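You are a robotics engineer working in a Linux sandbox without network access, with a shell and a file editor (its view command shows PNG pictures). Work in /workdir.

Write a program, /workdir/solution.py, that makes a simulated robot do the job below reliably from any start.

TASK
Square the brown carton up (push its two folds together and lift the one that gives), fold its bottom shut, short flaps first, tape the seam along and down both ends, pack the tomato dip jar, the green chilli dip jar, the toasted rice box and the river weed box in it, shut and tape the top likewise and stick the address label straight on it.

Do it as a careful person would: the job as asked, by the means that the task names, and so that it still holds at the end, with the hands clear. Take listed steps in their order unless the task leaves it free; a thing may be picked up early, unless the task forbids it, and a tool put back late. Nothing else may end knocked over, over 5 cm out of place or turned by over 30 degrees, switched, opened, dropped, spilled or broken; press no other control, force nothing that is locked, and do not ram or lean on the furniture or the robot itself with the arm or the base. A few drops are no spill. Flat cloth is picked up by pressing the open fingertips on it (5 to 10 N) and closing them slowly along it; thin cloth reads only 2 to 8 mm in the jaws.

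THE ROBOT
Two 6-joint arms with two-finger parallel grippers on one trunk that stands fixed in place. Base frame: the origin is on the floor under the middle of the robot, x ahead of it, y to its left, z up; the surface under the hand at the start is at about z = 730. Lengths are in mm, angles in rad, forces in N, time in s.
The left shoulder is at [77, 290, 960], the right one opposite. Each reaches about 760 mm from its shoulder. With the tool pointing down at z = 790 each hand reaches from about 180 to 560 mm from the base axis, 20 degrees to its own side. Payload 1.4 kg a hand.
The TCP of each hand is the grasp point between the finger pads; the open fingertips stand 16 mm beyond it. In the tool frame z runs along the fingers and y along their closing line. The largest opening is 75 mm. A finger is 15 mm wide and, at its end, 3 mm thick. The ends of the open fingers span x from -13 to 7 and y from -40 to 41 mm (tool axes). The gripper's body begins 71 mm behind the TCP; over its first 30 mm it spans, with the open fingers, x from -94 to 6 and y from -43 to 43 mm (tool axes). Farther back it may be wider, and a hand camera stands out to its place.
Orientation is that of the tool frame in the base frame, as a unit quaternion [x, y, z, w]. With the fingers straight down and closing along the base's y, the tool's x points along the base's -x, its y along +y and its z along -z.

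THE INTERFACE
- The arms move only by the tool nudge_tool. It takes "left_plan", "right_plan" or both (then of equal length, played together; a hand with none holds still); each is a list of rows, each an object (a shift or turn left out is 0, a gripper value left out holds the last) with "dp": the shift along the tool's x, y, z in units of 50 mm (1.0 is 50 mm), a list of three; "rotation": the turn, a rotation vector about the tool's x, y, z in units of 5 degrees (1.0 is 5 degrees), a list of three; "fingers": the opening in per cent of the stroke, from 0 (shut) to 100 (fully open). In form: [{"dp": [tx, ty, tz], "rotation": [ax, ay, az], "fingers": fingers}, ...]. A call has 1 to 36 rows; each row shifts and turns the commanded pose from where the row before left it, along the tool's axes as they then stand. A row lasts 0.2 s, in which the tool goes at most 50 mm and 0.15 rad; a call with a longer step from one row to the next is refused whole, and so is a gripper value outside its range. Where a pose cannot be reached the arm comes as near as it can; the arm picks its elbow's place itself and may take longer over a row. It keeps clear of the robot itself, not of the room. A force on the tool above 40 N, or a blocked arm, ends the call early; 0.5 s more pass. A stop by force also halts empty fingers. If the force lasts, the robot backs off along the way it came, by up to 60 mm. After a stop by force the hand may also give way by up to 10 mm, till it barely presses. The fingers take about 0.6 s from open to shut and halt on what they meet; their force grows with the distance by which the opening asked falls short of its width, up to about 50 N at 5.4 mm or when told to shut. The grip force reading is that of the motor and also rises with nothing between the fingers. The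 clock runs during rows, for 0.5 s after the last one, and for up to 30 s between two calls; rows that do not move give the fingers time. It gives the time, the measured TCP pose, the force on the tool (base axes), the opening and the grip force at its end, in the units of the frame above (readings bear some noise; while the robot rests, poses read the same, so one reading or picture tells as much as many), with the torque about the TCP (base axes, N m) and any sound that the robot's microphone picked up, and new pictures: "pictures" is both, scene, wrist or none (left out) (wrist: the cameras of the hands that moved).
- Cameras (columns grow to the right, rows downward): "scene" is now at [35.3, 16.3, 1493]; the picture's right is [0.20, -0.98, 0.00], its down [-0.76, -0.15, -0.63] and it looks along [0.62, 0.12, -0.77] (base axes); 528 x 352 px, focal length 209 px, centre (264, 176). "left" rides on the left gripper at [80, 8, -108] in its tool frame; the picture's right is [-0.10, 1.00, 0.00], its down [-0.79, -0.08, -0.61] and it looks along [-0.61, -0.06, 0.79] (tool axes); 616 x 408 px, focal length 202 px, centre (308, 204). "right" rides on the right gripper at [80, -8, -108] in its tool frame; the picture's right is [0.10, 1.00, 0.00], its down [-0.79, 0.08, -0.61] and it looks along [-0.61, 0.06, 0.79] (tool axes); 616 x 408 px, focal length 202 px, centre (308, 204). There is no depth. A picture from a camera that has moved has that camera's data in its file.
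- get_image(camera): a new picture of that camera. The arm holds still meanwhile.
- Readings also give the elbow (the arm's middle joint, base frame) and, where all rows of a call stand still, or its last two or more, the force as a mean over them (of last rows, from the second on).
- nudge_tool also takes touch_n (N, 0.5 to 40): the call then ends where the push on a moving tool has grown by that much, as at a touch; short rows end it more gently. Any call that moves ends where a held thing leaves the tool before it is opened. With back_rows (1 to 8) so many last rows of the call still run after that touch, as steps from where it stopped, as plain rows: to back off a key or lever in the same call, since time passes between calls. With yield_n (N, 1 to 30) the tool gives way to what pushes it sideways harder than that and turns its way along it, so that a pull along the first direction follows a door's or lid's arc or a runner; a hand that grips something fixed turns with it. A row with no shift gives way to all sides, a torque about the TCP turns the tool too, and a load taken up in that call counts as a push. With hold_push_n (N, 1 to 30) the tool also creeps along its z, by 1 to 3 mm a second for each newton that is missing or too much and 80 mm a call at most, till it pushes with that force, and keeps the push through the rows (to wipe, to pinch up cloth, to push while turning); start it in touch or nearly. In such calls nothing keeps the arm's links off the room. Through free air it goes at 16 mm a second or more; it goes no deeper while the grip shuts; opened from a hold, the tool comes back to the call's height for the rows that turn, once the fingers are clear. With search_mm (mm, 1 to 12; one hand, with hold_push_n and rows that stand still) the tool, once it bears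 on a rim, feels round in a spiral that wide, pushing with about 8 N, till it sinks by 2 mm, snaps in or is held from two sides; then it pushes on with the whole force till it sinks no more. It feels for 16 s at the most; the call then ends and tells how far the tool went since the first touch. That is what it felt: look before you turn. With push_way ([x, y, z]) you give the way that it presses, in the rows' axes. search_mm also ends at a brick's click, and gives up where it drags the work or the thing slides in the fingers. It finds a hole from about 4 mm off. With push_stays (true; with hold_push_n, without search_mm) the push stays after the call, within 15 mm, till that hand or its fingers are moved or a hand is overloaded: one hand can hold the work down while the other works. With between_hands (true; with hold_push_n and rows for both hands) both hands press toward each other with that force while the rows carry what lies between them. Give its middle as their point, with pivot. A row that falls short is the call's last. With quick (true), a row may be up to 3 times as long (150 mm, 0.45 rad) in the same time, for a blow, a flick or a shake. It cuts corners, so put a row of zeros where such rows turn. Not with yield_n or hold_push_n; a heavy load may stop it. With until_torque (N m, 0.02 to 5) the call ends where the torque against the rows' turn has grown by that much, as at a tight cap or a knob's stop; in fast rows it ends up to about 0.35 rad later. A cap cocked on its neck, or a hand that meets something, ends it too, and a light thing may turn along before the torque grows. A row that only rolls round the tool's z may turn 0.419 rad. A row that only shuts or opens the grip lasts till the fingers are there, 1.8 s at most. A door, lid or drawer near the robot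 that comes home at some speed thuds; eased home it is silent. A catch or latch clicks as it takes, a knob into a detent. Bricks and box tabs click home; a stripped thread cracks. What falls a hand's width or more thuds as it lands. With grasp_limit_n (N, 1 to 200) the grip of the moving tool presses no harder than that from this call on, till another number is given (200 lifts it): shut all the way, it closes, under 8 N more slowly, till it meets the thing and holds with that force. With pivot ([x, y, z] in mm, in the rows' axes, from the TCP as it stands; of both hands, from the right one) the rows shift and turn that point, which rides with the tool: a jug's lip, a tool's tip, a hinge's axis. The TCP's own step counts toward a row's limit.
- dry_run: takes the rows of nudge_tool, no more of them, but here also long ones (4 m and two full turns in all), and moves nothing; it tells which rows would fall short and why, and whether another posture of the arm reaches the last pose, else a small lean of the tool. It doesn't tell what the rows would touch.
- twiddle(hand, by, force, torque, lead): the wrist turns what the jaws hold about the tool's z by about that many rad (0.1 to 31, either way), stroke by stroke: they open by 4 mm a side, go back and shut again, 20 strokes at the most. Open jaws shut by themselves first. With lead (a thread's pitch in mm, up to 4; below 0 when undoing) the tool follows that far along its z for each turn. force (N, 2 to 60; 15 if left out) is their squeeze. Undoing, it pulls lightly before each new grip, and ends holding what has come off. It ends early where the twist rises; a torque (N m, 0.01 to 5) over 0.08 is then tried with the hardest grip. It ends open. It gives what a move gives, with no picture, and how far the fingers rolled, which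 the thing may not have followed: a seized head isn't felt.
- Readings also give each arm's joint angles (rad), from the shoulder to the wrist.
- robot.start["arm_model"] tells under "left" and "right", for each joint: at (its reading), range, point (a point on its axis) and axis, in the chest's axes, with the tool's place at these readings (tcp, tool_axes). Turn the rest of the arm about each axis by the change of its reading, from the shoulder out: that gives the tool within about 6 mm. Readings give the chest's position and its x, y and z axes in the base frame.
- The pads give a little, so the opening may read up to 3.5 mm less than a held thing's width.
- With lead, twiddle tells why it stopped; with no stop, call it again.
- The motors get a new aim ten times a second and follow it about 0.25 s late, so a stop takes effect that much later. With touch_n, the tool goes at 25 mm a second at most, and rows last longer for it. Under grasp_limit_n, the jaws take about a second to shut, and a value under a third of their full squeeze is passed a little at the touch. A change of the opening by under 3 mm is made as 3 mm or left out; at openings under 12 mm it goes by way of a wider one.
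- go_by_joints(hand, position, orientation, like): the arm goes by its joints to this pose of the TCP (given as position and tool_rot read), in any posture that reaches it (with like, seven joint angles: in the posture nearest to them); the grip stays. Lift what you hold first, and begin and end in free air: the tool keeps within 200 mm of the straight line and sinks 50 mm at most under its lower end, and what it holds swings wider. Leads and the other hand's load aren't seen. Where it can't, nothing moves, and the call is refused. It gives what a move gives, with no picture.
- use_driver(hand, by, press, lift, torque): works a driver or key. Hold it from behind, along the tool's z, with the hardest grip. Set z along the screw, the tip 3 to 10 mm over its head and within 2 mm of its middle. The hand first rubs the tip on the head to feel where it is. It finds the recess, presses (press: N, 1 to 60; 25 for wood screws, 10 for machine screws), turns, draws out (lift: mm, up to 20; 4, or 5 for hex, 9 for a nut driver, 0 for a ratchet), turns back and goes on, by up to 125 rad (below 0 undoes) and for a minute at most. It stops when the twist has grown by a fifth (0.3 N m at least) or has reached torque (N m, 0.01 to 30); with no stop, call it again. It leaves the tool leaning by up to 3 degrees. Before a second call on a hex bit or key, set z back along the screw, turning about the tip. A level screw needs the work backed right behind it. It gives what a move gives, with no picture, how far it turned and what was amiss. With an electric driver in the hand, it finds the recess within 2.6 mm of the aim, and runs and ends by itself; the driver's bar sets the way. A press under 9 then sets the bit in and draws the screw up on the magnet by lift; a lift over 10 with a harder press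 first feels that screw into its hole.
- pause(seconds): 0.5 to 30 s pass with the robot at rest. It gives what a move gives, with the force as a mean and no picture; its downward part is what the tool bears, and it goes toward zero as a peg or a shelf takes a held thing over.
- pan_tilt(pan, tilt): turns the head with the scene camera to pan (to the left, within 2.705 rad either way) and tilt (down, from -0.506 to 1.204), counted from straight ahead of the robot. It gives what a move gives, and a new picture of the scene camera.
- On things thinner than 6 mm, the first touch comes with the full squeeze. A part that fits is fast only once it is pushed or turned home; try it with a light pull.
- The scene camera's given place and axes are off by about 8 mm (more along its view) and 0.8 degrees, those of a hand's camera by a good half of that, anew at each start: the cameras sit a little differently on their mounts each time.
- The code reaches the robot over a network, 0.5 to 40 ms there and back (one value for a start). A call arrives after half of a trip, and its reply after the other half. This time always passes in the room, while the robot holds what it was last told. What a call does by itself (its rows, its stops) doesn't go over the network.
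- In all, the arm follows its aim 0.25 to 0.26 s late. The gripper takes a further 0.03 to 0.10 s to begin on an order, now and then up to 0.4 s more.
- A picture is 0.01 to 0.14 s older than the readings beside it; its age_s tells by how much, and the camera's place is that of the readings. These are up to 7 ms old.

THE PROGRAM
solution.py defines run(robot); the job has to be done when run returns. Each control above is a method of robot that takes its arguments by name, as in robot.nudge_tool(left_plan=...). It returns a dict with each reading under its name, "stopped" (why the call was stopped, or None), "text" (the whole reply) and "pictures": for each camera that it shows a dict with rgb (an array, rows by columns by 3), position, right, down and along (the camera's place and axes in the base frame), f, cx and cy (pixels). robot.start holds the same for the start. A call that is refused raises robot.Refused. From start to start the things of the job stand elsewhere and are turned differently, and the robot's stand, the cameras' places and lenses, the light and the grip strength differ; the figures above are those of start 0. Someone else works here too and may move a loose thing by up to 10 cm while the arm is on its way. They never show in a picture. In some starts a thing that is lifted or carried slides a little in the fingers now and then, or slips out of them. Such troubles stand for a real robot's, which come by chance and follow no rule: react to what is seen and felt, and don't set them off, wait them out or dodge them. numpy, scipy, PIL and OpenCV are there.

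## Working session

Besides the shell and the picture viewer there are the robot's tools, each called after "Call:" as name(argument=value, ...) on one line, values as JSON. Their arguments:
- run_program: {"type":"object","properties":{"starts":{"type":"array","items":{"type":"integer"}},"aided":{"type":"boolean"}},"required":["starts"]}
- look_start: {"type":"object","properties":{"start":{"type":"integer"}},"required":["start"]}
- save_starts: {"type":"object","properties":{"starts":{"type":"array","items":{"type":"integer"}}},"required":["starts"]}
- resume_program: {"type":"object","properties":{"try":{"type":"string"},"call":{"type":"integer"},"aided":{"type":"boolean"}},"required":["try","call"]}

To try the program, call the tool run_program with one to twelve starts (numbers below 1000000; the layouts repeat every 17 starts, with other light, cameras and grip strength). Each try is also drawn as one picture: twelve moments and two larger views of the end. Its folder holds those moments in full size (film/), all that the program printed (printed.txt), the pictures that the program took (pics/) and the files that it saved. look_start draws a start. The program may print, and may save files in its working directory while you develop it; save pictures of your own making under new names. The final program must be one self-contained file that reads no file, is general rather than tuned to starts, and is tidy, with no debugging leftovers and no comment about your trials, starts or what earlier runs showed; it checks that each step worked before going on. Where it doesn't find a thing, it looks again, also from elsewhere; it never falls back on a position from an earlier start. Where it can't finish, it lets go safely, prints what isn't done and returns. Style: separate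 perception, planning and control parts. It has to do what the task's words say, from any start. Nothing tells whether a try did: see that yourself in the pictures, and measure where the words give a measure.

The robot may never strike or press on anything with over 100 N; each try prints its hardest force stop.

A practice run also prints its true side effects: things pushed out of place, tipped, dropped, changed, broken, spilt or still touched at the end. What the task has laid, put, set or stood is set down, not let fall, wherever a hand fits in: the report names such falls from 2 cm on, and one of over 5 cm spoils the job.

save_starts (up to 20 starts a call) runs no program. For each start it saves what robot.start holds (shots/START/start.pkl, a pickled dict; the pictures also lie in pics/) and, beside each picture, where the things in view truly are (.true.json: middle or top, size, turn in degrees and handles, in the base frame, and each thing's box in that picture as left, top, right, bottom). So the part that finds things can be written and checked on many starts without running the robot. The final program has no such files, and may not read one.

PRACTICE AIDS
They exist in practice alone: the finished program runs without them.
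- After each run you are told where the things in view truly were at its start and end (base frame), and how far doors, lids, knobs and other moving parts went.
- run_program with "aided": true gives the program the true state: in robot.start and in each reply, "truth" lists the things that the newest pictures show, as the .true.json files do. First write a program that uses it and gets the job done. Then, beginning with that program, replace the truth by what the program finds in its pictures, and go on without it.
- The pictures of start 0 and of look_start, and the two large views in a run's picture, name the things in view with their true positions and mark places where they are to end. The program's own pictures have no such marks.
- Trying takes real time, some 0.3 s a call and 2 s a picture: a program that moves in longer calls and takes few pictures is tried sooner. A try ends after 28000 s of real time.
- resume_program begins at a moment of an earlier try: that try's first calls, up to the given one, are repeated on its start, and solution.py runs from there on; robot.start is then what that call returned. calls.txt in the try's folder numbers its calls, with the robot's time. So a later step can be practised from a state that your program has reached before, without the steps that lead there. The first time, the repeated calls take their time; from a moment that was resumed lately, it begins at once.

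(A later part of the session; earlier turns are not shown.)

```bash
cd /workdir && cat src/30_planning.py src/40_control.py
```

```text
# ======================================================================
# Planning
# ======================================================================

def hand_balls(opening):
    """Balls (x, y, z, radius) that fill the gripper, in the tool's frame; fingertips first."""
    balls = []
    for z, xs, out, radius in ((13, (-9, 2), 1.5, 3), (4, (-14, -6, 2), 1.5, 4), (-10, (-25, -12, 0), 2, 6),
                               (-28, (-44, -24, -3), 5, 9), (-55, (-80, -57, -33, -8), 11, 14)):
        balls += [(x, side * (opening / 2 + out), z, radius) for side in (1, -1) for x in xs]
    balls += [(x, y, -84, 16) for x in (-80, -56, -32, -8) for y in (-29, 0, 29)]
    balls += [(-44, 0, z, 31) for z in (-115, -140, -170)]
    balls += [(x, 0, -118, 10) for x in (0, 25, 50)] + [(86, 0, -116, 24)]
    return np.array(balls, float)


TIP_BALLS, FINGER_BALLS = 10, 22
ARM_RADII = vec(34, 44, 36, 36, 38, 40, 58, 42, 42)


def body_balls(model, q, opening, held=None):
    """Centres and radii of the balls that fill an arm and what it holds."""
    tool, points, directions = model.links(q)
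    hand = hand_balls(opening)
    hand = hand if held is None else np.vstack([hand, held])
    centres = tool.p[..., None, :] + hand[:, :3] @ np.swapaxes(tool.R, -1, -2)
    shoulder, elbow, wrist, swivel = np.moveaxis(points[..., 1:5, :], -2, 0)
    arm = [swivel - 68 * model.chain.side * directions[..., 4, :]]
    arm += [wrist + (elbow - wrist) * part for part in (0, 0.2, 0.4, 0.6, 0.8, 1)]
    arm += [elbow + (shoulder - elbow) * part for part in (0.3, 0.6)]
    return np.concatenate([centres, np.stack(arm, -2)], -2), np.concatenate([hand[:, 3], ARM_RADII])


def distance_to(solids, centres, radii):
    """The least distance of each set of balls from some solids."""
    least = np.full(centres.shape[:-2], 200.0)
    low, high = centres.min(tuple(range(centres.ndim - 1))), centres.max(tuple(range(centres.ndim - 1)))
    for solid in solids:
        reach = np.abs(solid.pose.R) @ solid.half + 120
        if (solid.pose.p + reach > low).all() and (solid.pose.p - reach < high).all():
            least = np.minimum(least, (solid.distance(centres) - radii).min(-1))
    return least


def distance_between(first, second):
    """The least distance between two sets of balls."""
    (a, a_radii), (b, b_radii) = first, second
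    squares = (a ** 2).sum(-1)[..., None] + (b ** 2).sum(-1)[..., None, :] - 2 * a @ np.swapaxes(b, -1, -2)
    return (np.sqrt(np.maximum(squares, 0)) - a_radii[:, None] - b_radii).min((-1, -2))


class Space:
    """The room as one arm finds it.

    The whole arm keeps off the solids, and off the balls of the other arm. The first
    few balls of the fingers, and what the hand holds, may touch what is near."""
    FLOOR = Solid(Pose((900, 0, TABLE - 100)), (1400, 2400, 200))
    BODY = [Solid(Pose((-20, 0, 868)), (390, 1000, 56)), Solid(Pose((0, 0, 1200)), (80, 80, 620), True)]

    def __init__(self, model, opening, solids, near=(), other=None, held=None, free_balls=TIP_BALLS):
        self.model, self.opening, self.other, self.held = model, opening, other, held
        self.solids, self.near, self.free_balls = [*self.BODY, *solids], list(near), free_balls

    def balls(self, q):
        return body_balls(self.model, q, self.opening, self.held)

    def clearance(self, q):
        centres, radii = self.balls(q)
        least = distance_to(self.solids, centres, radii)
        if self.near:
            rest = np.r_[self.free_balls:len(hand_balls(0)), -len(ARM_RADII):0]
            least = np.minimum(least, distance_to(self.near, centres[..., rest, :], radii[rest]))
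        if self.other is not None:
            least = np.minimum(least, distance_between((centres, radii), self.other) - 10)
        return least

    def rate(self, paths, enough=15.0, supple=0.25):
        """Merit of each row of tool poses: 1 if roomy, under 0 if it collides or is out of reach."""
        q, margin = self.model.inverse(paths)
        merit = np.minimum(margin.min(1) / supple, 1)
        merit[np.abs(np.diff(q, axis=1)).max((1, 2), initial=0) > 2.0] = -1
        for part in np.array_split(np.nonzero(merit > 0)[0], 1 + (merit > 0).sum() * q.shape[1] // 400):
            if len(part):
                merit[part] = np.minimum(merit[part], self.clearance(q[part]).min(1) / enough)
        return merit

    def best(self, paths, cost=0.0, **options):
        """The index of the best of several paths."""
        merit = self.rate(paths, **options)
        if merit.max() <= 0:
            raise Trouble("no way for the hand was found")
        return int(np.argmax(np.where(merit > 0, merit - cost, -np.inf)))

    def passable(self, a, b, floor):
        count = 2 + int(np.abs((b - a) * vec(500, 500, 400, 260, 200, 110)).sum() / 22)
        q = np.linspace(a, b, count)
        return (self.clearance(q) >= floor(q)).all()

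    def route(self, start, goal):
        """Joint waypoints from start to goal through free air, with room to spare if there is any."""
        try:
            return self.route_with(18.0, start, goal)
        except Trouble:
            return self.route_with(6.0, start, goal)

    def route_with(self, margin, start, goal):
        ends = np.array([start, goal])
        places, slack = self.model.forward(ends), np.minimum(self.clearance(ends), margin) - 1.5

        def floor(q):
            length, angle = places.gap(self.model.forward(q)[:, None])
            return np.minimum(margin, (slack + 0.1 * (length + 100 * angle)).min(1))

        if self.passable(start, goal, floor):
            return [goal]
        outs, ins = self.escapes(start, floor), self.escapes(goal, floor)
        ways = sorted(([start, a, b, goal] for a in outs for b in ins), key=lambda way: norm(np.diff(way, axis=0)).sum())
        for way in ways:
            if self.passable(way[1], way[2], floor):
                return self.shortened(way, floor)
        way = self.grow_trees(*[max(side, key=lambda q: self.clearance(q)) for side in (outs, ins)], floor)
        return self.shortened([start, *way, goal], floor)

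    def escapes(self, q, floor):
        """A posture itself, and those that are freely reached from it by backing and rising."""
        pose = self.model.forward(q)
        back, up = vec((0, 60, 40, 0, 60, 0), (70, 0, 70, 140, 140, 220))
        joints, margin = self.model.inverse(pose.backed(back[:, None]).moved(up[:, None] * Z))
        return [q] + [other for other in joints[margin > 0.03] if self.passable(q, other, floor)]

    def grow_trees(self, start, goal, floor):
        trees, random = [([start], [None]), ([goal], [None])], np.random.default_rng(0)
        low = np.maximum(np.minimum(start, goal) - 0.9, self.model.chain.low + 0.1)
        high = np.minimum(np.maximum(start, goal) + 0.9, self.model.chain.high - 0.1)

        def extend(tree, target, step):
            nodes, parents = tree
            i = int(np.argmin(norm(np.array(nodes) - target)))
            q = nodes[i] + (target - nodes[i]) * min(1, step / (norm(target - nodes[i]) + 1e-9))
            if not self.passable(nodes[i], q, floor):
                return False
            nodes.append(q)
            parents.append(i)
            return True

        def branch(tree):
            i, way = len(tree[0]) - 1, []
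            while i is not None:
                way.append(tree[0][i])
                i = tree[1][i]
            return way

        for n in range(600):
            one, other = trees[n % 2], trees[1 - n % 2]
            target = random.uniform(low, high)
            if n % 4 < 2:
                target = np.clip(random.normal(one[0][random.integers(len(one[0]))], 0.25), low, high)
            if extend(one, target, 0.4) and extend(other, one[0][-1], 9):
                return branch(trees[0])[::-1] + branch(trees[1])[1:]
        raise Trouble("no free way for the arm was found")

    def shortened(self, way, floor):
        short, i = [], 0
        while i < len(way) - 1:
            i = next(j for j in range(len(way) - 1, i, -1) if j == i + 1 or self.passable(way[i], way[j], floor))
            short.append(way[i])
        return short


# ======================================================================
# Control
# ======================================================================

class Arm:
    """One arm's state: what it was told, and where it truly is."""

    def __init__(self, name, start):
        self.name = name
        chain = Chain(name, start["arm_model"][name])
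        reading = self.reading(start)
        self.model = ArmModel(chain, reading.inverse() * View(name, start["pictures"][name]).given)
        self.read(start)
        self.fingers = 100 * min(1, self.width / 75)
        self.load, self.held = (0.0, np.zeros(3)), None
        self.forget_command()

    def reading(self, reply):
        rotation = Rotation.from_quat(reply[self.name + "_tool_rot"]).as_matrix()
        return Pose(reply[self.name + "_position"], rotation)

    def read(self, reply):
        chain = self.model.chain
        q = np.array(reply[self.name + "_joint angles"])[chain.JOINTS]
        self.read_pose = self.reading(reply)
        self.q_read = q + np.clip(chain.inverse(self.read_pose)[0] - q, -0.001, 0.001)
        self.force = np.array(reply[self.name + "_ft_force"], float)
        self.width = reply[self.name + "_grip_width"]

    def forget_command(self):
        """Take the arm's present place for its command."""
        self.command, self.q_command = self.read_pose, self.q_read
        self.q_goal = self.model.true_joints(self.q_read)
        self.lead, self.push = np.zeros(6), np.zeros(3)
        self.trim = np.zeros(6)

    def carrying(self, q):
        """How far the joints must lead to bear what the hand holds."""
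        weight, at = self.load
        return self.model.torques(q, weight * Z, at) * self.model.GIVE if weight else 0

    @property
    def q_flexed(self):
        """The read joints, with the links' flex under the present load."""
        model = self.model
        load = (self.q_command - self.q_read) * model.STIFFNESS
        load -= np.clip(load, -0.04 * model.STIFFNESS ** 0.6, 0.04 * model.STIFFNESS ** 0.6)
        return self.q_read + model.sag(self.q_read) - load * model.FLEX

    @property
    def q(self):
        return self.q_flexed + self.model.calibration[:6]

    @property
    def pose(self):
        return self.model.forward(self.q)

    @property
    def goal(self):
        return self.model.forward(self.q_goal)

    @property
    def lag(self):
        """From where the tool is to where it should be."""
        return self.goal.p - self.pose.p


class Go:
    """A waypoint: a pose or joint angles, the opening in mm, and a force to exert."""

    def __init__(self, to=None, opening=None, push=None, at=FINGERTIP):
        self.to, self.opening, self.push, self.at = to, opening, push, at


class Rig:
    """Moves the arms in true coordinates and takes calibrated pictures."""

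    def __init__(self, robot):
        self.robot = robot
        self.left, self.right = Arm("left", robot.start), Arm("right", robot.start)
        self.arms = {"left": self.left, "right": self.right}
        self.calibration = Calibration({name: arm.model for name, arm in self.arms.items()})

    def call(self, control, **arguments):
        try:
            reply = getattr(self.robot, control)(**arguments)
        except self.robot.Refused as refusal:
            raise Trouble(f"the robot refused a call: {refusal}") from None
        if "left_position" in reply:
            for arm in self.arms.values():
                arm.read(reply)
        return reply

    def look(self, camera):
        view = View(camera, self.call("get_image", camera=camera)["pictures"][camera])
        if camera in self.arms:
            arm = self.arms[camera]
            view.q, view.tool, view.opening = arm.q_flexed, arm.pose, arm.width
        view.pose = self.calibration.camera(view)
        return view

    def move(self, left=None, right=None, speed=150, spin=0.6, rest=0, **options):
        """Lead one or both arms through waypoints together. Returns why it stopped, if it did."""
        ways = {arm: way if isinstance(way, list) else [way]
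                for arm, way in ((self.left, left), (self.right, right)) if way is not None}
        steps = {arm: [(arm.q_goal, arm.lead, arm.fingers)] for arm in ways}
        for i in range(max(map(len, ways.values()))):
            legs = {arm: way[i] if i < len(way) else Go() for arm, way in ways.items()}
            legs = {arm: leg if isinstance(leg, Go) else Go(leg) for arm, leg in legs.items()}
            count = max(self.rows_needed(arm, steps[arm][-1], leg, speed / 5, spin / 5)
                        for arm, leg in legs.items())
            for arm, leg in legs.items():
                steps[arm] += self.interpolate(arm, steps[arm][-1], leg, count)
                arm.push = arm.push if leg.push is None else leg.push
        steps = {arm: rows[1:] + rows[-1:] * rest for arm, rows in steps.items()}
        for first in range(0, len(next(iter(steps.values()))), 36):
            stopped = self.play({arm: rows[first:first + 36] for arm, rows in steps.items()}, options)
            if stopped:
                return stopped
        return None

    @staticmethod
    def lead_for(arm, q, leg, lead):
        if leg.push is None:
            return lead
        return arm.model.torques(q, leg.push, leg.at) * arm.model.GIVE

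    @staticmethod
    def joints_along(arm, q, leg, parts):
        if leg.to is None:
            return np.tile(q, (len(parts), 1))
        if isinstance(leg.to, np.ndarray):
            return q + (leg.to - q) * parts[:, None]
        joints, margin = arm.model.inverse(arm.model.forward(q).towards(leg.to, parts))
        if margin[parts > 0].min() < -0.08:
            raise Trouble(f"the {arm.name} hand cannot reach a place")
        return joints

    def rows_needed(self, arm, before, leg, shift, angle):
        q, lead, _ = before
        parts = np.linspace(0, 1, 9)
        joints = self.joints_along(arm, q, leg, parts)
        joints = joints + lead + (self.lead_for(arm, joints, leg, lead) - lead) * parts[:, None]
        poses = arm.model.forward(joints)
        length, turned = 8 * np.max(poses[:-1].gap(poses[1:]), 1)
        swing = 8 * np.abs(np.diff(joints, axis=0)).max()
        return max(1, int(np.ceil(max(length / shift, turned / angle, swing / 0.25) - 1e-6)))

    def interpolate(self, arm, before, leg, count):
        q, lead, fingers = before
        if leg.opening is not None:
            fingers = float(np.clip(leg.opening / 0.75, 0, 100))
        parts = np.arange(1, count + 1) / count
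        joints = self.joints_along(arm, q, leg, parts)
        leads = lead + (self.lead_for(arm, joints, leg, lead) - lead) * parts[:, None]
        return [(q, lead, fingers) for q, lead in zip(joints, leads)]

    def play(self, steps, options):
        plans, ends = {}, {}
        for arm, rows in steps.items():
            plan, command, fingers, chain = [], arm.command, arm.fingers, arm.model.chain
            for q, lead, opening in rows:
                q_command = np.clip(arm.model.read_joints(q) + lead + arm.carrying(q) + arm.trim,
                                    chain.low + 0.003, chain.high - 0.003)
                pose = chain.forward(q_command)
                length, angle = command.gap(pose)
                pose = command.towards(pose, min(1, 49 / (length + 1e-6), 0.148 / (angle + 1e-6)))
                step = command.inverse() * pose
                plan.append({"dp": (step.p / 50).tolist(),
                             "rotation": (np.degrees(log_rot(step.R)) / 5).tolist()})
                if opening != fingers:
                    plan[-1]["fingers"] = fingers = opening
                command = pose
            plans[arm.name + "_plan"], ends[arm] = plan, (command, q_command, *rows[-1])
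        reply = self.call("nudge_tool", **plans, **options)
        stopped = reply["stopped"] or ("out of reach" if "out of reach" in reply["text"] else None)
        for arm, end in ends.items():
            arm.command, arm.q_command, arm.q_goal, arm.lead, arm.fingers = end
            if stopped:
                arm.forget_command()
        return stopped

    def anchor(self, arm):
        """In free air, give the command as an absolute pose: stops and limits make it drift."""
        arm.trim = np.zeros(6)
        arm.q_command = arm.model.read_joints(arm.q_goal) + arm.carrying(arm.q_goal)
        arm.command = arm.model.chain.forward(arm.q_command)
        self.call("go_by_joints", hand=arm.name, position=arm.command.p.tolist(),
                  orientation=Rotation.from_matrix(arm.command.R).as_quat().tolist(),
                  like=np.insert(arm.q_command, 2, 0).tolist())

    def settle(self, *arms, within=1.0, tries=3):
        """In free air, make up for friction and load till the tools are at their goals."""
        for _ in range(tries):
            late = [arm for arm in arms if np.linalg.norm(arm.lag) > within]
            if not late:
                return
            for arm in late:
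                arm.trim = np.clip(arm.trim + 0.9 * (arm.q_goal - arm.q), -0.2, 0.2)
            self.move(**{arm.name: Go() for arm in late})

    def bear(self, arm, push, at=FINGERTIP):
        """Change the force of a tool that rests on something, in steps that the robot allows."""
        before = arm.push
        lead = np.linalg.solve(arm.model.stiffness(arm.q, at), push - before)
        for part in np.linspace(0, 1, 2 + int(norm(lead) / 26))[1:]:
            self.move(speed=240, spin=0.73, **{arm.name: Go(push=before + (push - before) * part, at=at)})

    def grip(self, arm, opening, **options):
        return self.move(**{arm.name: Go(opening=opening)}, rest=1, **options)
```

```bash
cd /workdir && cat devh.py xlib.py x.py
```

```text
# ---------------------------------------------------------------- dev only
import pickle, copy, os, time, traceback
np.set_printoptions(precision=1, suppress=True, linewidth=200)
KEEP = ("command", "q_command", "q_goal", "lead", "push", "trim", "fingers", "load", "held")


def plain(o):
    if isinstance(o, Pose): return ("Pose", o.p, o.R)
    if isinstance(o, dict): return {k: plain(v) for k, v in o.items()}
    if isinstance(o, (list, tuple)): return type(o)(plain(v) for v in o)
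    if hasattr(o, "__dict__") and type(o).__name__ in globals(): return ("Obj", type(o).__name__, plain(vars(o)))
    return copy.deepcopy(o)


def unplain(o):
    if isinstance(o, tuple) and len(o) == 3 and isinstance(o[0], str) and o[0] == "Pose": return Pose(o[1], o[2])
    if isinstance(o, tuple) and len(o) == 3 and isinstance(o[0], str) and o[0] == "Obj":
        x = object.__new__(globals()[o[1]]); vars(x).update(unplain(o[2])); return x
    if isinstance(o, dict): return {k: unplain(v) for k, v in o.items()}
    if isinstance(o, (list, tuple)): return type(o)(unplain(v) for v in o)
    return o


class DevRig(Rig):
    """resume = (try, call) or None"""
    def __init__(self, robot, resume=None):
        self.S = int(os.getcwd().split("start")[-1].split("/")[0]) if "start" in os.getcwd() else START
        self.T, self.n, self.snaps, self.views, self.mem, self.truths = {}, 0, {}, [], {}, []
        real = robot.start
        if resume:
            old = pickle.load(open(f"/workdir/runs/{resume[0]}/snaps.pkl", "rb"))
            robot.start = old["start"]
        self.start0 = robot.start
        super().__init__(robot)
        robot.start = real
        self.gauge = Pose()
        if resume:
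            self.n = resume[1] if resume[1] is not None else max(k for k in old if k != "start")
            self.snaps = {k: v for k, v in old.items() if k != "start" and k <= self.n}
            s = unplain(old[self.n])
            for h, a in self.arms.items():
                vars(a).update(s[h]); a.model.calibration = s["cal"][h]
                if "left_position" in real: a.read(real)
                else: vars(a).update(s["read" + h])
            self.calibration.scene, self.gauge, self.mem, self.T = s["cal"]["scene"], s["gauge"], s["mem"], s["T"]
        self.took(real)

    def load_calibration(self):
        c = pickle.load(open(f"/workdir/calib{self.S}.pkl", "rb"))
        for h, a in self.arms.items():
            a.model.calibration = c[h]; a.forget_command()
        self.calibration.scene = c["scene"]
        self.gauge = on_table(*c["place"]) * on_table(*c["true"]).inverse()
        return on_table(*c["place"])

    def snap(self):
        s = {h: {k: getattr(a, k) for k in KEEP} for h, a in self.arms.items()}
        s.update({"read" + h: {k: getattr(a, k) for k in ("read_pose", "q_read", "force", "width")} for h, a in self.arms.items()})
        s.update(cal={"scene": self.calibration.scene, **{h: a.model.calibration for h, a in self.arms.items()}}, gauge=self.gauge, mem=self.mem, T=self.T)
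        self.snaps[self.n] = plain(s)

    def took(self, r):
        self.last = r
        if r.get("truth"):
            self.T = dict(self.T, **{t["name"]: t for t in r["truth"]}); self.seen = {t["name"]: t for t in r["truth"]}
        for l in r["text"].split("\n"):
            if l and not l.startswith(("stopped", "taken", "time", "left_", "right_", "chest", "head", "pictures", "left joints", "right joints", "truth")) and "so far" not in l: print("   >>", l[:200])
        if r.get("stopped"): print("   STOP", r["stopped"][:160])

    def call(self, control, **k):
        if self.n not in self.snaps: self.snap()
        r = super().call(control, **k); self.n += 1; self.took(r)
        return r

    def move(self, *a, soft=False, **k):
        stopped = super().move(*a, **k)
        if getattr(self, "watch", None): self.watch()
        if stopped and not soft: raise Trouble("stopped: " + stopped[:80])
        return stopped

    def park(self, arm, **k):
        self.go(arm, Pose((250, 420, 1000), down(0, 20)) if arm is self.left else Pose((250, -480, 980), down(0, 20)), **k)

    def look(self, camera):
        v = super().look(camera)
        d = {k: x for k, x in vars(v).items() if k != "cache"}
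        self.views.append(plain(dict(d, n=self.n, truth=self.last.get("truth"), gauge=self.gauge)))
        return v

    def state(self, tag="", frame=None, arms=None):
        o = f"[{self.n}] {tag}"
        for a in arms or self.arms.values():
            p = a.pose(FINGERTIP); lag = a.goal(FINGERTIP) - p; F = a.force
            if frame: p, lag, F = frame.local(p), lag @ frame.R, F @ frame.R
            o += f" | {a.name[0].upper()} tip{p} lag{lag} F{F.round(0)} w{a.width:.1f}"
        print(o)

    def carton(self, *more):
        o, e = "   ", ""
        for k, t in sorted(self.seen.items()):
            if k == "brown carton": o += f"C{self.gauge(t['centre']).round(0)} yaw{t['yaw']} tilt{t['tilt']} "
            elif k == "brown carton inside": continue
            elif k.startswith("brown carton"):
                w = k.split(); o += w[2][0].upper() + w[3][0] + f"={t['now']:.0f} "
            elif any(m in k for m in more): e += f"\n   {k}:{ {a: b for a, b in t.items() if a not in ('name', 'box')} } "
        print(o + e)

    def peek(self, *more, cam="scene"):
        self.look(cam); self.carton(*more)

    def save(self):
        self.snap()
        pickle.dump(dict(self.snaps, start=self.start0), open("snaps.pkl", "wb"))
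        pickle.dump(self.views, open("views.pkl", "wb"))
        print("calls", self.n)

    def wrench(self, a, at=(0, 0, 0)):
        tool, points, directions = a.model.links(a.q)
        J = np.hstack([cross(directions, tool(at) - points) / 1000, directions])
        return np.linalg.solve(J, (a.q_command - a.q_read) * a.model.STIFFNESS)

    def true_carton(self):
        c = Carton(Pose(), 90); T = {tuple(k.split()[2:4]): t for k, t in self.seen.items() if k.startswith("brown carton") and "inside" not in k}
        old = {tuple(k.split()[2:4]): t for k, t in self.T.items() if k.startswith("brown carton") and "inside" not in k}
        for k, t in dict(old, **{}).items():
            if k in c.flaps: c.flaps[k] = t["now"]
        for src in (old, T):
            for k, t in src.items():
                if k[1:] == ("wall",): c.shear = 180 - t["now"] if k[0] == "back" else t["now"]
        P = c.panels(); A = [P[k or ("front", "wall")].pose.p for k in T]; B = [t["centre"] for t in T.values()]
        for k, t in T.items():
            if k in c.flaps: A.append(c.flap(*k).p); B.append(t["pivot"])
        A, B = np.array(A), np.array(B, float)
        R = Rotation.align_vectors(B - B.mean(0), A - A.mean(0))[0].as_matrix()
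        c.pose = self.gauge * Pose(B.mean(0) - R @ A.mean(0), R)
        return c

    def box(self, tag="", cam="scene"):
        self.look(cam); c = self.true_carton(); R = c.pose.R
        print(f"[{self.n}]", tag, "box", c.pose.p.round(0), "X", (100 * R[:, 0]).round(0), "Y", (100 * R[:, 1]).round(0), f"shear {c.shear:.0f}",
              " ".join(f"{w[0].upper()}{e[0]}={a:.0f}" for (w, e), a in c.flaps.items() if abs(a) > 1.5))
        return c

    def things(self):
        out = {}
        for k, t in pickle.load(open("/workdir/things.pkl", "rb"))[self.S % 17].items():
            t = self.T.get(k, t)
            P = self.gauge * Pose(t["centre"], rz(t["yaw"]))
            out[k] = [s.placed(P.moved(-29 * Z)) for s in Gun.SOLIDS] if "gun" in k else [Solid(P, t["size"], "jar" in k or "die" in k)]
        return out

    def space(self, arm, opening=None, carton=None, touch=False, skip=(), other=True, **k):
        solids = [s for n, ss in self.things().items() if not any(x in n for x in skip) for s in ss]
        near = [Space.FLOOR] + (carton.solids() if carton else [])
        o = self.left if arm is self.right else self.right
        return Space(arm.model, arm.fingers * .75 if opening is None else opening, solids + ([] if touch else near), near if touch else (),
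                     body_balls(o.model, o.q_goal, o.fingers * .75, o.held) if other else None, arm.held, **k)

    def go(self, arm, to, opening=None, **k):
        q = to if isinstance(to, np.ndarray) else self.ik(arm, to)
        way = self.space(arm, opening, **k).route(arm.q_goal, q)
        self.move(**{arm.name: [Go(w, opening) for w in way]}, speed=230, spin=.7)
        off = np.degrees(np.abs(arm.q_goal - arm.q + arm.trim).max())
        if off > 1.1 or arm.trim.any(): self.anchor(arm); print("   anchor", arm.name, round(off, 1))

    def spy(self, arm, target, offset, **k):
        a, t = grid(range(0, 360, 15), (10, 22, 32))
        P = Pose(target + offset, axes(-vec(*offset), vec(1, .01, .02)) @ rz(a) @ rx(-t)) * arm.model.mount().inverse()
        try: i = self.space(arm, **k).best(P[:, None], .2 * np.abs(arm.model.inverse(P)[0] - arm.q_goal).max(1) + np.abs(t - 22) / 100, enough=25)
        except Trouble: return print("!! no view", offset)
        self.go(arm, P[i], **k); return self.look(arm.name)

    def ik(self, arm, pose):
        q, margin = arm.model.inverse(pose)
        if margin < 0: print("   !! ik", arm.name, pose.p, round(margin, 2), np.round(q, 2).tolist())
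        return q


def run(robot):
    b = DevRig(robot, RESUME)
    try: main(b)
    except Exception: traceback.print_exc(file=__import__("sys").stdout)
    finally: b.save()


RESUME = None
START = 5
def plan_pinch(b,c,path,axis,lead,at=vec(0,0,0)):
    """axis: carton axis from left hand to right hand"""
    L,R=b.left,b.right; out={}
    half=abs(axis@Carton.HALF)
    F=axes(axis,Y)   # z along pinch axis
    for arm,sg in ((L,1),(R,-1)):
        n=sg*axis    # pushing direction
        if arm is lead:
            a,s=grid(range(-45,46,5),range(0,360,10))
            Rr=axes(n,Y)@rz(s)@ry(a); tip=np.stack([np.where(a>0,-13,7)*(a!=0),0*a,0*a+16],-1)
            G=tip_pose(at-n*half,Rr,tip); P=[p*G for p in path]; op=66; cost=np.abs(a)/300
        else:
            a,s,r=grid((35,50,65),range(-60,61,20),range(0,360,20))
            Rr=axes(path[0].R@n,Z)@rz(s)@ry(-a)@rz(r)
            nl=np.swapaxes(Rr,1,2)@(path[0].R@n); tip=np.stack([np.where(nl[:,0]>0,7,-13),np.sign(nl[:,1])*3,0*a+16],-1)
            P=[tip_pose(p(at-n*half),rz(heading(p.R@n)-heading(path[0].R@n))@Rr,tip) for p in path]; op=0; cost=a/300+np.abs(s)/400
        m=np.full(len(a),1.)
        for i,(p,Pi) in enumerate(zip(path,P)):
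            k=np.nonzero(m>0)[0]
            sp=b.space(arm,op,other=False); sp.near=c.copy(p).solids()
            row=[Pi[k]]+([Pi[k].moved(-30*p.R@n)] if i in (0,len(path)-1) else [])+([P[i-1][k]] if i else [])
            m[k]=np.minimum(m[k],sp.rate(Pose.stack(row[:2] if i in (0,len(path)-1) else row[:1],1),enough=12))
        i=int(np.argmax(m-cost)); print(arm.name,'a',a[i],'s',s[i],'merit',round(m[i],2))
        out[arm]=([Pi[i] for Pi in P],tip[i],op,n)
    return out

def pinch(b,c,path,axis,lead,at=vec(0,0,0),F=6,peek=()):
    L,R=b.left,b.right
    plan=plan_pinch(b,c,path,axis,lead,at)
    def step(i,gap,f,w=0):
        return {a.name:Go(P[i].moved(-gap*path[i].R@n),push=f*path[i].R@n+w*Z,at=tip) for a,(P,tip,op,n) in plan.items()}
    for a,(P,tip,op,n) in plan.items(): b.go(a,P[0].moved(-30*path[0].R@n),op,carton=c)
    b.move(**step(0,10,0)); b.settle(L,R); b.state('near')
    b.move(**step(0,0,0),speed=40); b.move(**step(0,0,F),speed=50); b.state('pinch'); b.box()
    for i in range(1,len(path)):
        b.move(**step(i,0,F,.6*(i<len(path)-1)),speed=90,spin=.5)
        if i in peek: b.state(); b.box(i); print('      want',path[i].p.round(0),(100*path[i].R[:,1]).round(0))
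    b.move(**step(-1,0,0),speed=50); b.move(**step(-1,30,0),speed=60); b.box('free')

def shift_by_flap(b,c,goal,end,walls=('front','back','left','right')):
    best=(-9,)
    for arm in (b.left,b.right):
        for wall in walls:
            if abs(c.flaps[wall,end])>15: continue
            u,a,f=grid((-30,0,30),range(-60,61,15),(0,180))
            G=c.flap(wall,end)*Pose(np.stack([u,50+0*u,0*u],-1),rz(a)@axes(-Y,X)@rz(f))
            P=c.pose*G
            m=b.space(arm,40,carton=c,other=False).rate(Pose.stack([P.backed(55),P],1),enough=8)
            m=np.minimum(m,b.space(arm,40,other=False).rate(Pose.stack([c.pose.towards(goal,t)*G for t in (0,.5,1)]+[(goal*G).backed(55)],1)))
            s=m-np.abs(u)/300-np.abs(a)/500; i=int(np.argmax(s))
            if s[i]>best[0]: best=(s[i],arm,wall,G[i],u[i],a[i])
    s,arm,wall,G,u,a=best; print(arm.name,wall,u,a,round(s,2)); h=arm.name; P=c.pose*G
    b.go(arm,P.backed(55),40,carton=c); b.settle(arm); b.move(**{h:P},speed=80); b.grip(arm,0)
    b.move(**{h:[c.pose.towards(goal,t).moved(25*Z)*G for t in (0,.33,.66,1)]+[(goal*G).moved(3*Z)]},speed=100); b.settle(arm,within=3,tries=1)
    b.grip(arm,40); b.move(**{h:(goal*G).backed(65)},speed=90)



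def hold_flap(b,c,arm,wall,end,towards,turn=0):
    u,a,f,bend=grid((40,60,75),range(-90,91,10),(0,180),(-10,0,8))
    bend=bend+c.flaps[wall,end]*(c.flaps[wall,end]>15); F=c.flap(wall,end); u=u*np.sign((c.pose.R@F.R[:,0])@towards)
    g=Pose(np.stack([u,55+0*u,0*u],-1),rz(a)@axes(-Y,X)@rz(f)); P=c.pose*c.flap(wall,end,bend)*g
    m=b.space(arm,40,carton=c).rate(Pose.stack([P.backed(55),P],1),enough=6,supple=.15)
    if turn:
        c2=c.copy(); c2.flaps.update({(w,end):90 for w in('left','right')}); c2.flaps[wall,end]=turn
        Q=c.pose*c2.flap(wall,end)*g
        m=np.minimum(m,b.space(arm,20,carton=c2,touch=True,other=False,free_balls=FINGER_BALLS).rate(Pose.stack([P,c.pose*c2.flap(wall,end,turn/2)*g,Q,Q.backed(50)],1)[:,2:],enough=4,supple=.15))
    i=int(np.argmax(m+np.abs(u)/300-np.abs(a)/900-np.abs(bend-c.flaps[wall,end])/40-.3*P.R[:,:,2]@towards)); print('hold',u[i],a[i],f[i],bend[i],round(m[i],2)); P=P[i]
    b.go(arm,P.backed(55),40,carton=c); b.settle(arm); b.move(**{arm.name:P},speed=80); b.grip(arm,0); print('   width',arm.width)
    c.flaps[wall,end]=bend[i]
    return g[i]

def flap_torque(wall,a):
    return (1.4 if wall in('front','back') else 1)*(0.08+0.55*np.radians(a-.6*max(0,a-10)))

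_z=np.arange(16,-40,-2.)
FINGER=np.array([(x,y,z) for z in _z for x in (6.5,np.interp(-z,(-16,0,20,35,45),(-13,-22,-42,-62,-94))) for y in np.array((1,-1))*np.interp(-z,(-16,20,55),(3,10,25))])
TIP=vec(-3,0,16)
def touching(F,Rm,u,rho):
    """tool poses whose shut fingers just touch the outer face of flap frame F; also the push per unit of normal force"""
    Rl=F.R.T@Rm; P=(FINGER-TIP)@np.swapaxes(Rl,-1,-2)
    def depth(rho): return np.where(P[...,1]+rho<=75,P[...,2],-99).max(-1)
    slope=np.clip((depth(rho-6)-depth(rho+2))/8,0,1.5)
    tip=F(np.stack(np.broadcast_arrays(u,rho,-1.75-depth(rho)),-1))
    return tip_pose(tip,Rm,TIP),(F.R[:,2]-slope[...,None]*F.R[:,1])

def pushed_to(c,wall,end,pose):
    P=(c.pose*c.flap(wall,end,0)).local(pose(FINGER)); rho=np.hypot(P[:,1],P[:,2])
    a=np.degrees(np.arctan2(P[:,2],P[:,1])+1.75/rho)
    return a[rho<=max(75,rho.min()+1)].max(),rho.min()

def plan_push(b,c,arm,wall,end,target,along,other=True):
    az=heading(c.pose.p-arm.model.chain.base)
    p,s,r=grid(range(-10,61,10),range(-60,61,10),range(-120,121,15))
    Rm=down(az,p)@rx(s)@rz(r)
    u=along*np.sign(c.flap(wall,end).R[:,0]@(X if wall in('front','back') else Z))
    def at(c,a,k,off=0):
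        F=c.pose*c.flap(wall,end,a)
        P,n=touching(F,Rm[k],u,np.interp(a,(0,60),(52,61))); return P.moved(-off*F.R[:,2]),n
    slope=lambda a:np.sqrt(np.maximum(norm(at(c,a,slice(None))[1])**2-1,0))
    edge=slope(70)+slope(target); m=np.where((edge<.3)&(slope(0)<1.45),1.,-1)
    for a,off in ((0,15),(45,0),(90,0),(target,0)):
        k=np.nonzero(m>0)[0]; c2=c.copy(); c2.flaps[wall,end]=a
        sp=b.space(arm,0,other=other,free_balls=FINGER_BALLS-8); P=c2.panels(); sp.near=[P.pop((wall,end)).placed(c.pose)]
        sp.solids+=[s_.placed(c.pose) for kk,s_ in P.items() if not(kk[1]==end and c.flaps[kk]>75 )]
        m[k]=np.minimum(m[k],sp.rate(at(c,a,k,off)[0][:,None],enough=12,supple=.2))
    cost=.5*(1+Rm[:,2,2])+.2*np.abs(slope(0)-.6)+edge
    i=int(np.argmax(np.where(m>0,m-cost-np.abs(r)/900,-9))); print(arm.name,wall,'p s r',p[i],s[i],r[i],'m',round(m[i],2),'d',Rm[i,:,2]*100,'x',Rm[i,:,0]*100,'slope',slope(0)[i].round(2))
    return lambda c,a,off=0: at(c,a,i,off)

def crease(b,c,arm,wall,end,target,holder,along=0,pin=6,log=True):
    at=plan_push(b,c,arm,wall,end,target,along); h=arm.name
    a=c.flaps[wall,end]
    b.go(arm,at(c,a,18)[0],0,carton=c); b.settle(arm)
    b.move(**{h:at(c,a)[0],holder.name:Go(push=-pin*Z)},speed=60)
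    held=holder.pose.p; extra=0; c0=c.pose; c=c.copy()
    for i in range(22):
        goal=min(a+16,target+4); P,n=at(c,goal)
        f=np.clip(flap_torque(wall,goal)/.065+extra,0,17)*n
        b.move(**{h:Go(P,push=f,at=TIP),holder.name:Go(push=-f*(1,1,0)-pin*Z,at=vec(0,0,0))},speed=70)
        c.pose=c0.moved((holder.pose.p-held)*(1,1,0))
        a,rho=pushed_to(c,wall,end,arm.pose)
        way=unit(n); k=1/(way@np.linalg.solve(arm.model.stiffness(arm.q,TIP),way))
        extra+=.6*k*np.radians(goal-a)*60
        if log: print(f'[{b.n}] goal {goal:.0f} at {a:.0f} rho {rho:.0f} f {norm(f):.1f} k {k:.2f} shift',c.pose.p-c0.p,'lag',arm.lag,'F',arm.force.round(0))
        if log and i%4==3: b.box()
        if a>target-3: break
    return c,at,a

def relax(b,c,arm,at,a,back,holder=None):
    w={arm.name:[Go(at(c,a)[0],push=0*Z)]+[at(c,t)[0] for t in np.linspace(a,back,4)[1:]]+[at(c,back)[0].moved(25*Z)]}
    if holder: w[holder.name]=Go(push=0*Z)
    b.move(**w,speed=70)

def turn_flap(b,c,arm,wall,end,g,angles):
    b.move(**{arm.name:[Go(c.pose*c.flap(wall,end,t)*g,push=-3*Z,at=vec(0,0,0)) for t in angles]},speed=60,spin=.5)

def let_go(b,c,arm,wall,end,g,angles):
    P=[c.pose*c.flap(wall,end,t)*g for t in angles]
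    b.move(**{arm.name:[Go(p,push=0*Z) for p in P]},speed=60,spin=.5); b.grip(arm,30); b.move(**{arm.name:P[-1].backed(55)},speed=80)

def plan_shut(b,c,end,x,arm):
    up=Carton.ENDS[end]*c.pose.R[:,1]; right=c.pose.R[:,0]*np.sign(c.pose.R[:,0]@-Y)
    lean,tip,f=grid(range(30,66,5),(0,),(1,-1))
    Rm=axes(-up*cos(lean)[:,None]+right*sin(lean)[:,None],f[:,None]*right)
    def at(a,k):
        corner=np.stack([np.where(f[k]>0,-13,7),0*f[k],16+0*f[k]],-1)
        return tip_pose(c.pose.p+right*x+up*(48+3.5+64*cos(a)),Rm[k],corner),corner
    k=np.arange(len(f)); sp=b.space(arm,60,other=False); c2=c.copy(); c2.flaps.update({(w,end):90 for w in Carton.HINGE}); sp.near=c2.solids()
    m=sp.rate(Pose.stack([at(a,k)[0] for a in (0,45,90)],1)); print('shut',np.c_[lean,f,m*100].astype(int).tolist())
    i=int(np.argmax(m-np.abs(lean-45)/100))
    return lambda a:at(a,i)

def gun_at(S,u,h,tilt):
    """S: seam frame (origin top middle, x = way of taping, z up). roller centre at (u,0,h); tilt of the handle toward +x"""
    R=ry(tilt)@np.array([[0,-1,0],[0,0,1],[-1,0,0.]])
    return S*Pose(np.stack(np.broadcast_arrays(u,0.,h),-1)-apply(R,Gun.ROLLER),R)

def standing(x,y,hd,end):
    """carton pose standing with the given end up on the open flaps"""
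    up=Carton.ENDS[end]
    return Pose((x,y,TABLE+123.5),rz(hd)@np.array([[1,0,0],[0,0,-up],[0,up,0.]]))

def gun_pose(b):
    t=b.T['red tape gun']; return b.gauge*Pose(t['centre']-29*Z,rz(t['yaw']))

def take_gun(b,G,g,c):
    R=b.right; P=G*g
    b.go(R,P.backed(70),55,carton=c); b.settle(R); b.move(right=P.backed(15),speed=80); b.settle(R,tries=1); b.move(right=P,speed=50); b.grip(R,0); b.state('gun',arms=[R])
    g=G.inverse()*R.pose; R.load=(Gun.WEIGHT,g.inverse()(Gun.BALANCE))
    return g

def lay_gun(b,G,g):
    R=b.right
    b.move(right=(G*g).moved(12*Z),speed=80); b.settle(R,tries=2); b.move(right=G*g,speed=40); R.load=(0.,np.zeros(3)); R.trim=R.trim*0
    b.move(right=G*g,speed=40); b.state('laid',arms=[R]); b.grip(R,55); b.move(right=(G*g).backed(75))

def shut_both(b,c,end,x=-55):
    L=b.left; at=plan_shut(b,c,end,x,L)
    b.go(L,at(20)[0],75,carton=c); b.settle(L)
    P0,t=at(90); top=P0(t)[2]; op=75; L.push=0*Z
    for i in range(22):
        h=L.pose(t)[2]-top
        op=min(op,np.interp(h,(4,14,24,32,38),(24,32,46,60,75)))
        goal=max(h-14,-6)
        b.move(left=Go(P0.moved(goal*Z),op,L.push,t),speed=70)
        lag=L.goal(t)-L.pose(t); push=L.push+.9*L.model.stiffness(L.q,t)@lag; L.push=push*min(1,28/norm(push))
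        if h<3: break
    b.state(f'shut {L.push}',arms=[L])

def seam(c,end):
    up=Carton.ENDS[end]*c.pose.R[:,1]; way=c.pose.R[:,0]*np.sign(c.pose.R[:,0]@Y)
    return Pose(c.pose.p+49.75*up,axes(up,way))

def gun_balls(g):
    return np.vstack([s.placed(g.inverse()).balls(24) for s in Gun.SOLIDS])

def tape_truth(b):
    for k,t in b.seen.items():
        if 'tape' in k: print('    ',k,{a:v for a,v in t.items() if a not in('name','box','size','handles','foot_top_z')})


def roll(b,S,g,path,tag='',speed=45):
    """path rows: u,h,tilt,normal angle (0 = +x, 90 = down, 180 = -x),force"""
    R=b.right; at=g.inverse()(Gun.ROLLER); drag=b.mem.get('drag',0.); way=[]
    for u,h,t,a,f in path:
        n=S.R@vec(cos(a),0,-sin(a)); d=S.R@vec(sin(a),0,cos(a))
        way.append(Go(gun_at(S,u,h,t)*g,push=f*n+drag*d,at=at))
    b.move(right=way,speed=speed,spin=.4,soft=True)
    lag=R.goal(at)-R.pose(at); b.mem['drag']=np.clip(drag+.6*(d@R.model.stiffness(R.q,at)@d)*(lag@d),0,4)
    G=(S.inverse()*R.pose*g.inverse()).R
    print(f'[{b.n}]',tag,(u,h,t),'roller',S.local(R.pose(at)),f'tilt {np.degrees(np.arctan2(-G[0,0],-G[2,0])):.0f} yaw {heading(G[:,2])-90:.0f} roll {np.degrees(G[2,2]):.0f}',f'drag {b.mem["drag"]:.1f}')

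def plan_press(b,c,S,g,gun_poses):
    L,R=b.left,b.right
    u,v,p,s,r=grid((-20,15,50),(-55,-30,0),(30,40,50,60),range(-60,61,15),range(-120,121,20))
    at=S(np.stack([u,v,0*u],-1)); Rm=down(heading(at-L.model.chain.base),p)@rx(s)@rz(r)
    low=np.argmin((Rm@FINGER[:4].T)[:,2],-1); tip=FINGER[low]; P=tip_pose(at,Rm,tip)
    balls=[body_balls(R.model,b.ik(R,G*g),22,gun_balls(g)) for G in gun_poses]
    sp=b.space(L,0,carton=c,touch=True,skip=('gun',),free_balls=14); sp.other=(np.vstack([x[0] for x in balls]),np.concatenate([x[1] for x in balls]))
    m=sp.rate(Pose.stack([P,P.moved(30*Z)],1),enough=15)
    cost=np.abs(v)/200+.6*(1+Rm[:,2,2]); i=int(np.argmax(np.where(m>0,m-cost,-9))); print('press',u[i],v[i],p[i],s[i],r[i],m[i].round(2),(m>0).sum(),Rm[i][:,2]*100)
    return P[i],tip[i]
def cal_poses(space, centre, count):
    rng=np.random.default_rng(0); n=6000; model=space.model
    eye=centre+unit(np.column_stack([rng.uniform(-1.3,.4,n),rng.uniform(-1.3,1.3,n),np.ones(n)]))*rng.uniform(230,400,(n,1))
    P=Pose(eye,axes(centre-eye,vec(1,.01,.02))@rz(rng.uniform(0,360,n))@rx(-rng.uniform(12,32,n)))*model.mount().inverse()
    ok=space.rate(P[:,None],enough=15,supple=.12)>=1
    q=model.inverse(P[ok])[0]; w=vec(1.5,1.5,1.5,1,1,.6)
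    pick=[int(np.argmin(norm((q-q.mean(0))*w)))]
    while len(pick)<count: pick.append(int(np.argmax(norm((q[:,None]-q[pick])*w).min(1))))
    return q[pick],ok.sum()

def main(b):
    L,R=b.left,b.right
    safe=[Solid(Pose((900,0,715)),(1400,2400,200)),Solid(Pose((900,0,900)),(420,2400,400))]
    def space(a,op):
        o=L if a is R else R
        return Space(a.model,op,safe,(),body_balls(o.model,o.q_goal,75))
    def go(a,q,op=0):
        b.move(**{a.name:[Go(w,op) for w in space(a,a.fingers*.75).route(a.q_goal,q)]},speed=230,spin=.7)
    park={L:b.ik(L,Pose((230,430,1000),down(20,20))),R:b.ik(R,Pose((130,-560,1000),down(-70,20)))}
    go(L,park[L]); go(R,park[R])
    for p,t in ((.3,.85),(-.8,1.0),(-.25,.95)):
        r=b.call('pan_tilt',pan=p,tilt=t); b.look('scene')
    c=b.true_carton(); centre=c.pose((75,0,0))
    for a in (R,L):
        qs,n=cal_poses(space(a,0),centre,12); qs=list(qs)
        while qs:
            q=qs.pop(int(np.argmin([np.abs(q-a.q_goal).max() for q in qs])))
            try: go(a,q)
            except Trouble as e: print('!!',e); continue
            v=b.look(a.name); b.views[-1].update(q_read=a.q_read,q_command=a.q_command)
        go(a,park[a])
```

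```bash
cd /workdir && cat plib.py t_survey.py lib.py fake.py; cat last.sh
```

```text
from lib import *
import json,warnings
warnings.filterwarnings('ignore')
def truth_all(s,vs=()):
    T={}; j=json.load(open(f'shots/{s%17}/pics/000_scene.true.json')); j=j if isinstance(j,list) else j['things']
    for t in j+[t for v in vs for t in v.truth or []]: T[t['name']]=t
    return T
def truth_place(s,vs=()):
    b=object.__new__(DevRig); b.gauge=Pose(); b.seen=b.T=truth_all(s,vs); c=b.true_carton(); o=c.pose((0,0,-78.5)); return vec(o[0],o[1],heading(c.pose.R[:,0]))
def survey(s,run='070'):
    vs=views(f'{run}_start{s}'); st=unplain(pickle.load(open(f'runs/{run}_start{s}/snaps.pkl','rb')))['start']
    A={h:Arm(h,st) for h in('left','right')}; bal={h:View(h,p).balance() for h,p in st['pictures'].items()}
    for v in vs:
        v.cast,v.table_level=bal[v.name]; v.blockers=np.zeros((0,4))
        if v.name!='scene': c,r=body_balls(A[v.name].model,v.q,v.opening); v.blockers=np.column_stack([c,r])
    return vs,A
def draw(f,i=0,sc=2,pad=15):
    s=f.sightings[i]; im=cv2.resize(s.view.rgb[...,::-1],None,fx=sc,fy=sc,interpolation=cv2.INTER_CUBIC)
    for p,g,fo,t in zip(s.pixels,s.good,s.found,s.pixels+s.shifts[:,None]*s.normals):
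        cv2.circle(im,tuple(((p*sc-.5)*4).astype(int).tolist()),4,(0,255,255) if g else (0,0,255) if fo else (255,0,0),-1,cv2.LINE_AA,2)
    if not len(s.pixels): return im
    lo=np.maximum(s.pixels.min(0)-pad,0)*sc; hi=(s.pixels.max(0)+pad)*sc
    return im[int(lo[1]):int(hi[1]),int(lo[0]):int(hi[0])]
def sheet(ims,cols,w,h,out='pics/a.png'):
    o=[]
    for im in ims:
        k=min(w/im.shape[1],h/im.shape[0]); im=cv2.resize(im,None,fx=k,fy=k,interpolation=cv2.INTER_AREA if k<1 else cv2.INTER_CUBIC)[:h,:w]; c=np.zeros((h,w,3),np.uint8); c[:im.shape[0],:im.shape[1]]=im; o.append(c)
    o+=[o[0]*0]*(-len(o)%cols); cv2.imwrite(out,np.vstack([np.hstack(o[i:i+cols]) for i in range(0,len(o),cols)]))
from plib import *
def report(s,vs,found,tag=''):
    T=truth_all(s,vs); o=''; pl=truth_place(s,vs); G=on_table(*pl)*on_table(*found[0].pose.p[:2],heading(found[0].pose.R[:,0])).inverse()
    for x in found[1:]:
        t=T.get('red '+x.name,T.get(x.name)); P=G*x.pose
        if t: o+=f' | {x.name[:4]} {(P.p[:2]-t["centre"][:2]).round(0)}{"" if "jar" in x.name else round(wrap(heading(P.R[:,0])-t["yaw"],360 if x.name=="tape gun" else 180))}'
    print(s,tag,len(found),(found[0].pose.p[:2]-pl[:2]).round(0),o)
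for s in range(9):
    vs,A=survey(s); v=vs[2]; tb=Table(v); found=[]
    for th in [Carton(),Gun(),Label(),*GOODS]:
        f=search(v,th,lambda p:tb.inset(p)>-10 and all(so.distance(p*(1,1,0)+Z*750)>0 for x in found[1:] for so in x.solids()) and tb.leaflet[0].local(p)[0]<40+200*(abs(tb.leaflet[0].local(p)[1])>tb.leaflet[1]/2))
        if f: found.append(right_way_round(v,f.thing) if th.name=='carton' else f.thing)
    if len(found)<7 or len(vs)>3: report(s,vs,found)
    if len(vs)>3:
        C=Calibration({h:a.model for h,a in A.items()}); t=time.time(); old=v.pose
        ok=C.fit(vs,found[:1],18)
        for x in found[1:]: x.pose=x.pose.moved(v.at_height(v.project(x.pose.p,old)[0],x.pose.p[2])-x.pose.p)
        report(s,vs,found,len(ok))
        for d in (5,2): ok=C.fit(vs,found,d); report(s,vs,found,f'{len(ok)} {time.time()-t:.0f}s')
        print('   z',np.array([Fit([w for w in vs[3:] if w.sees(x.pose.p[None]+30*Z,25)[0]],x,leeway(5,3,10),8).change[2] for x in found]))
        pickle.dump(dict(left=A['left'].model.calibration,right=A['right'].model.calibration,scene=C.scene,place=vec(*found[0].pose.p[:2],heading(found[0].pose.R[:,0])),true=truth_place(s,vs)),open(f'calib{s}.pkl','wb'))
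import glob,pickle,sys,time
exec(''.join(open(f).read() for f in sorted(glob.glob('/workdir/src/*.py')))+open('/workdir/devh.py').read())
def arms(s=5,cal=True):
    st=pickle.load(open(f'/workdir/shots/{s}/start.pkl','rb')); A={h:Arm(h,st) for h in ('left','right')}
    if cal:
        c=pickle.load(open(f'/workdir/calib{s}.pkl','rb'))
        for h in A: A[h].model.calibration=c[h]
    return A['left'],A['right']
def views(run):
    out=[]
    for d in pickle.load(open(f'/workdir/runs/{run}/views.pkl','rb')):
        v=object.__new__(View); vars(v).update(unplain(d)); v.cache={}; out.append(v)
    return out
def reach(a,P):
    q,m=a.model.inverse(P,vec(heading(P.p-a.model.chain.points[0])/57.3,.8,1.2,.6,1.57,0))
    return q,m,np.minimum(q-a.model.chain.low,a.model.chain.high-q).min()
def rect(v,F,xr,yr,z=0,sc=3,g=20):
    """picture of view v on plane z of frame F; x right, y up"""
    xs=np.arange(xr[0],xr[1],1/sc); ys=np.arange(yr[1],yr[0],-1/sc)
    P=np.stack([*np.meshgrid(xs,ys),np.full((len(ys),len(xs)),z)],-1)
    uv=(v.project(F(P))[0]-.5).astype(np.float32)
    im=cv2.remap(np.ascontiguousarray(v.rgb[...,::-1]),uv[...,0],uv[...,1],cv2.INTER_CUBIC)
    if not g: return im
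    ov=im.copy()
    for x in range(int(np.ceil(xr[0]/g))*g,int(xr[1]),g):
        u=int((x-xr[0])*sc); cv2.line(ov,(u,0),(u,im.shape[0]),(0,255,255),1); cv2.putText(im,str(x),(u+1,10),0,.35,(255,0,0))
    for y in range(int(np.ceil(yr[0]/g))*g,int(yr[1]),g):
        u=int((yr[1]-y)*sc); cv2.line(ov,(0,u),(im.shape[1],u),(0,255,255),1); cv2.putText(im,str(y),(0,u-1),0,.35,(255,0,0))
    return cv2.addWeighted(ov,.25,im,.75,0)
"""kinematic stand-in: catches errors and unreachable poses before a real run"""
import pickle,os,numpy as np,sys,io,contextlib
os.makedirs('/tmp/fk',exist_ok=True); os.chdir('/tmp/fk')
g={}; exec(compile(open('/workdir/solution.py').read(),'solution.py','exec'),g)
Pose,Rot=g['Pose'],g['Rotation']
S=int(sys.argv[1]) if len(sys.argv)>1 else g['START']; g['START']=S
class F:
    class Refused(Exception): pass
    def __init__(s):
        s.start=pickle.load(open(f'/workdir/shots/{S%17}/start.pkl','rb')); s.r=dict(s.start,stopped=None,text='',truth=None)
        s.A={h:g['Arm'](h,s.start) for h in('left','right')}; s.t=0
        import json; j=json.load(open(f'/workdir/shots/{S%17}/pics/000_scene.true.json')); s.r['truth']=j if isinstance(j,list) else j['things']
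        if g['RESUME']:
            old=pickle.load(open(f"/workdir/runs/{g['RESUME'][0]}/snaps.pkl",'rb')); n=g['RESUME'][1] or max(k for k in old if k!='start'); st=g['unplain'](old[n])
            for h,a in s.A.items(): a.command,a.q_command,a.width=st[h]['command'],st[h]['q_command'],st['read'+h]['width']
            s.r['truth']=min(pickle.load(open(f"/workdir/runs/{g['RESUME'][0]}/views.pkl",'rb')),key=lambda v:abs(v['n']-n-.4)+1000*(v['name']!='scene'))['truth']
        s.start=dict(s.rep(),arm_model=s.start['arm_model'])
    def rep(s):
        r=dict(s.r)
        for h,a in s.A.items():
            P=a.model.chain.forward(a.q_command); r[h+'_position']=P.p; r[h+'_tool_rot']=Rot.from_matrix(P.R).as_quat(); r[h+'_joint angles']=np.insert(a.q_command,2,0); r[h+'_grip_width']=a.width
        return r
    def nudge_tool(s,**k):
        for h,a in s.A.items():
            for row in k.get(h+'_plan',[]):
                a.command=a.command*Pose(np.array(row['dp'])*50,g['exp_rot'](np.radians(np.array(row['rotation'])*5))); a.q_command=a.model.chain.inverse(a.command)[0]
                if 'fingers' in row: a.width=row['fingers']*.75
        return s.rep()
    def go_by_joints(s,hand,position,orientation,like):
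        a=s.A[hand]; a.command=Pose(position,Rot.from_quat(orientation).as_matrix()); a.q_command=a.model.chain.inverse(a.command)[0]; return s.rep()
    def __getattr__(s,n): return lambda **k: s.rep()
o=io.StringIO()
with contextlib.redirect_stdout(o): g['run'](F())
t=o.getvalue()
if len(sys.argv)>2: print(t)
print(t[t.index('Traceback'):] if 'Traceback' in t else 'ok', *[l for l in t.split('\n') if '!!' in l or l.startswith('calls')],sep='\n')
#!/bin/sh
# last.sh n cols scale [pattern]: montage of the last n pictures of the newest run
d=${D:-$(ls -d runs/*/ | tail -1)}; python mont.py pics/a.png $2 $3 $(ls $d/pics/*$4.png | grep -v /000_ | tail -$1)
```

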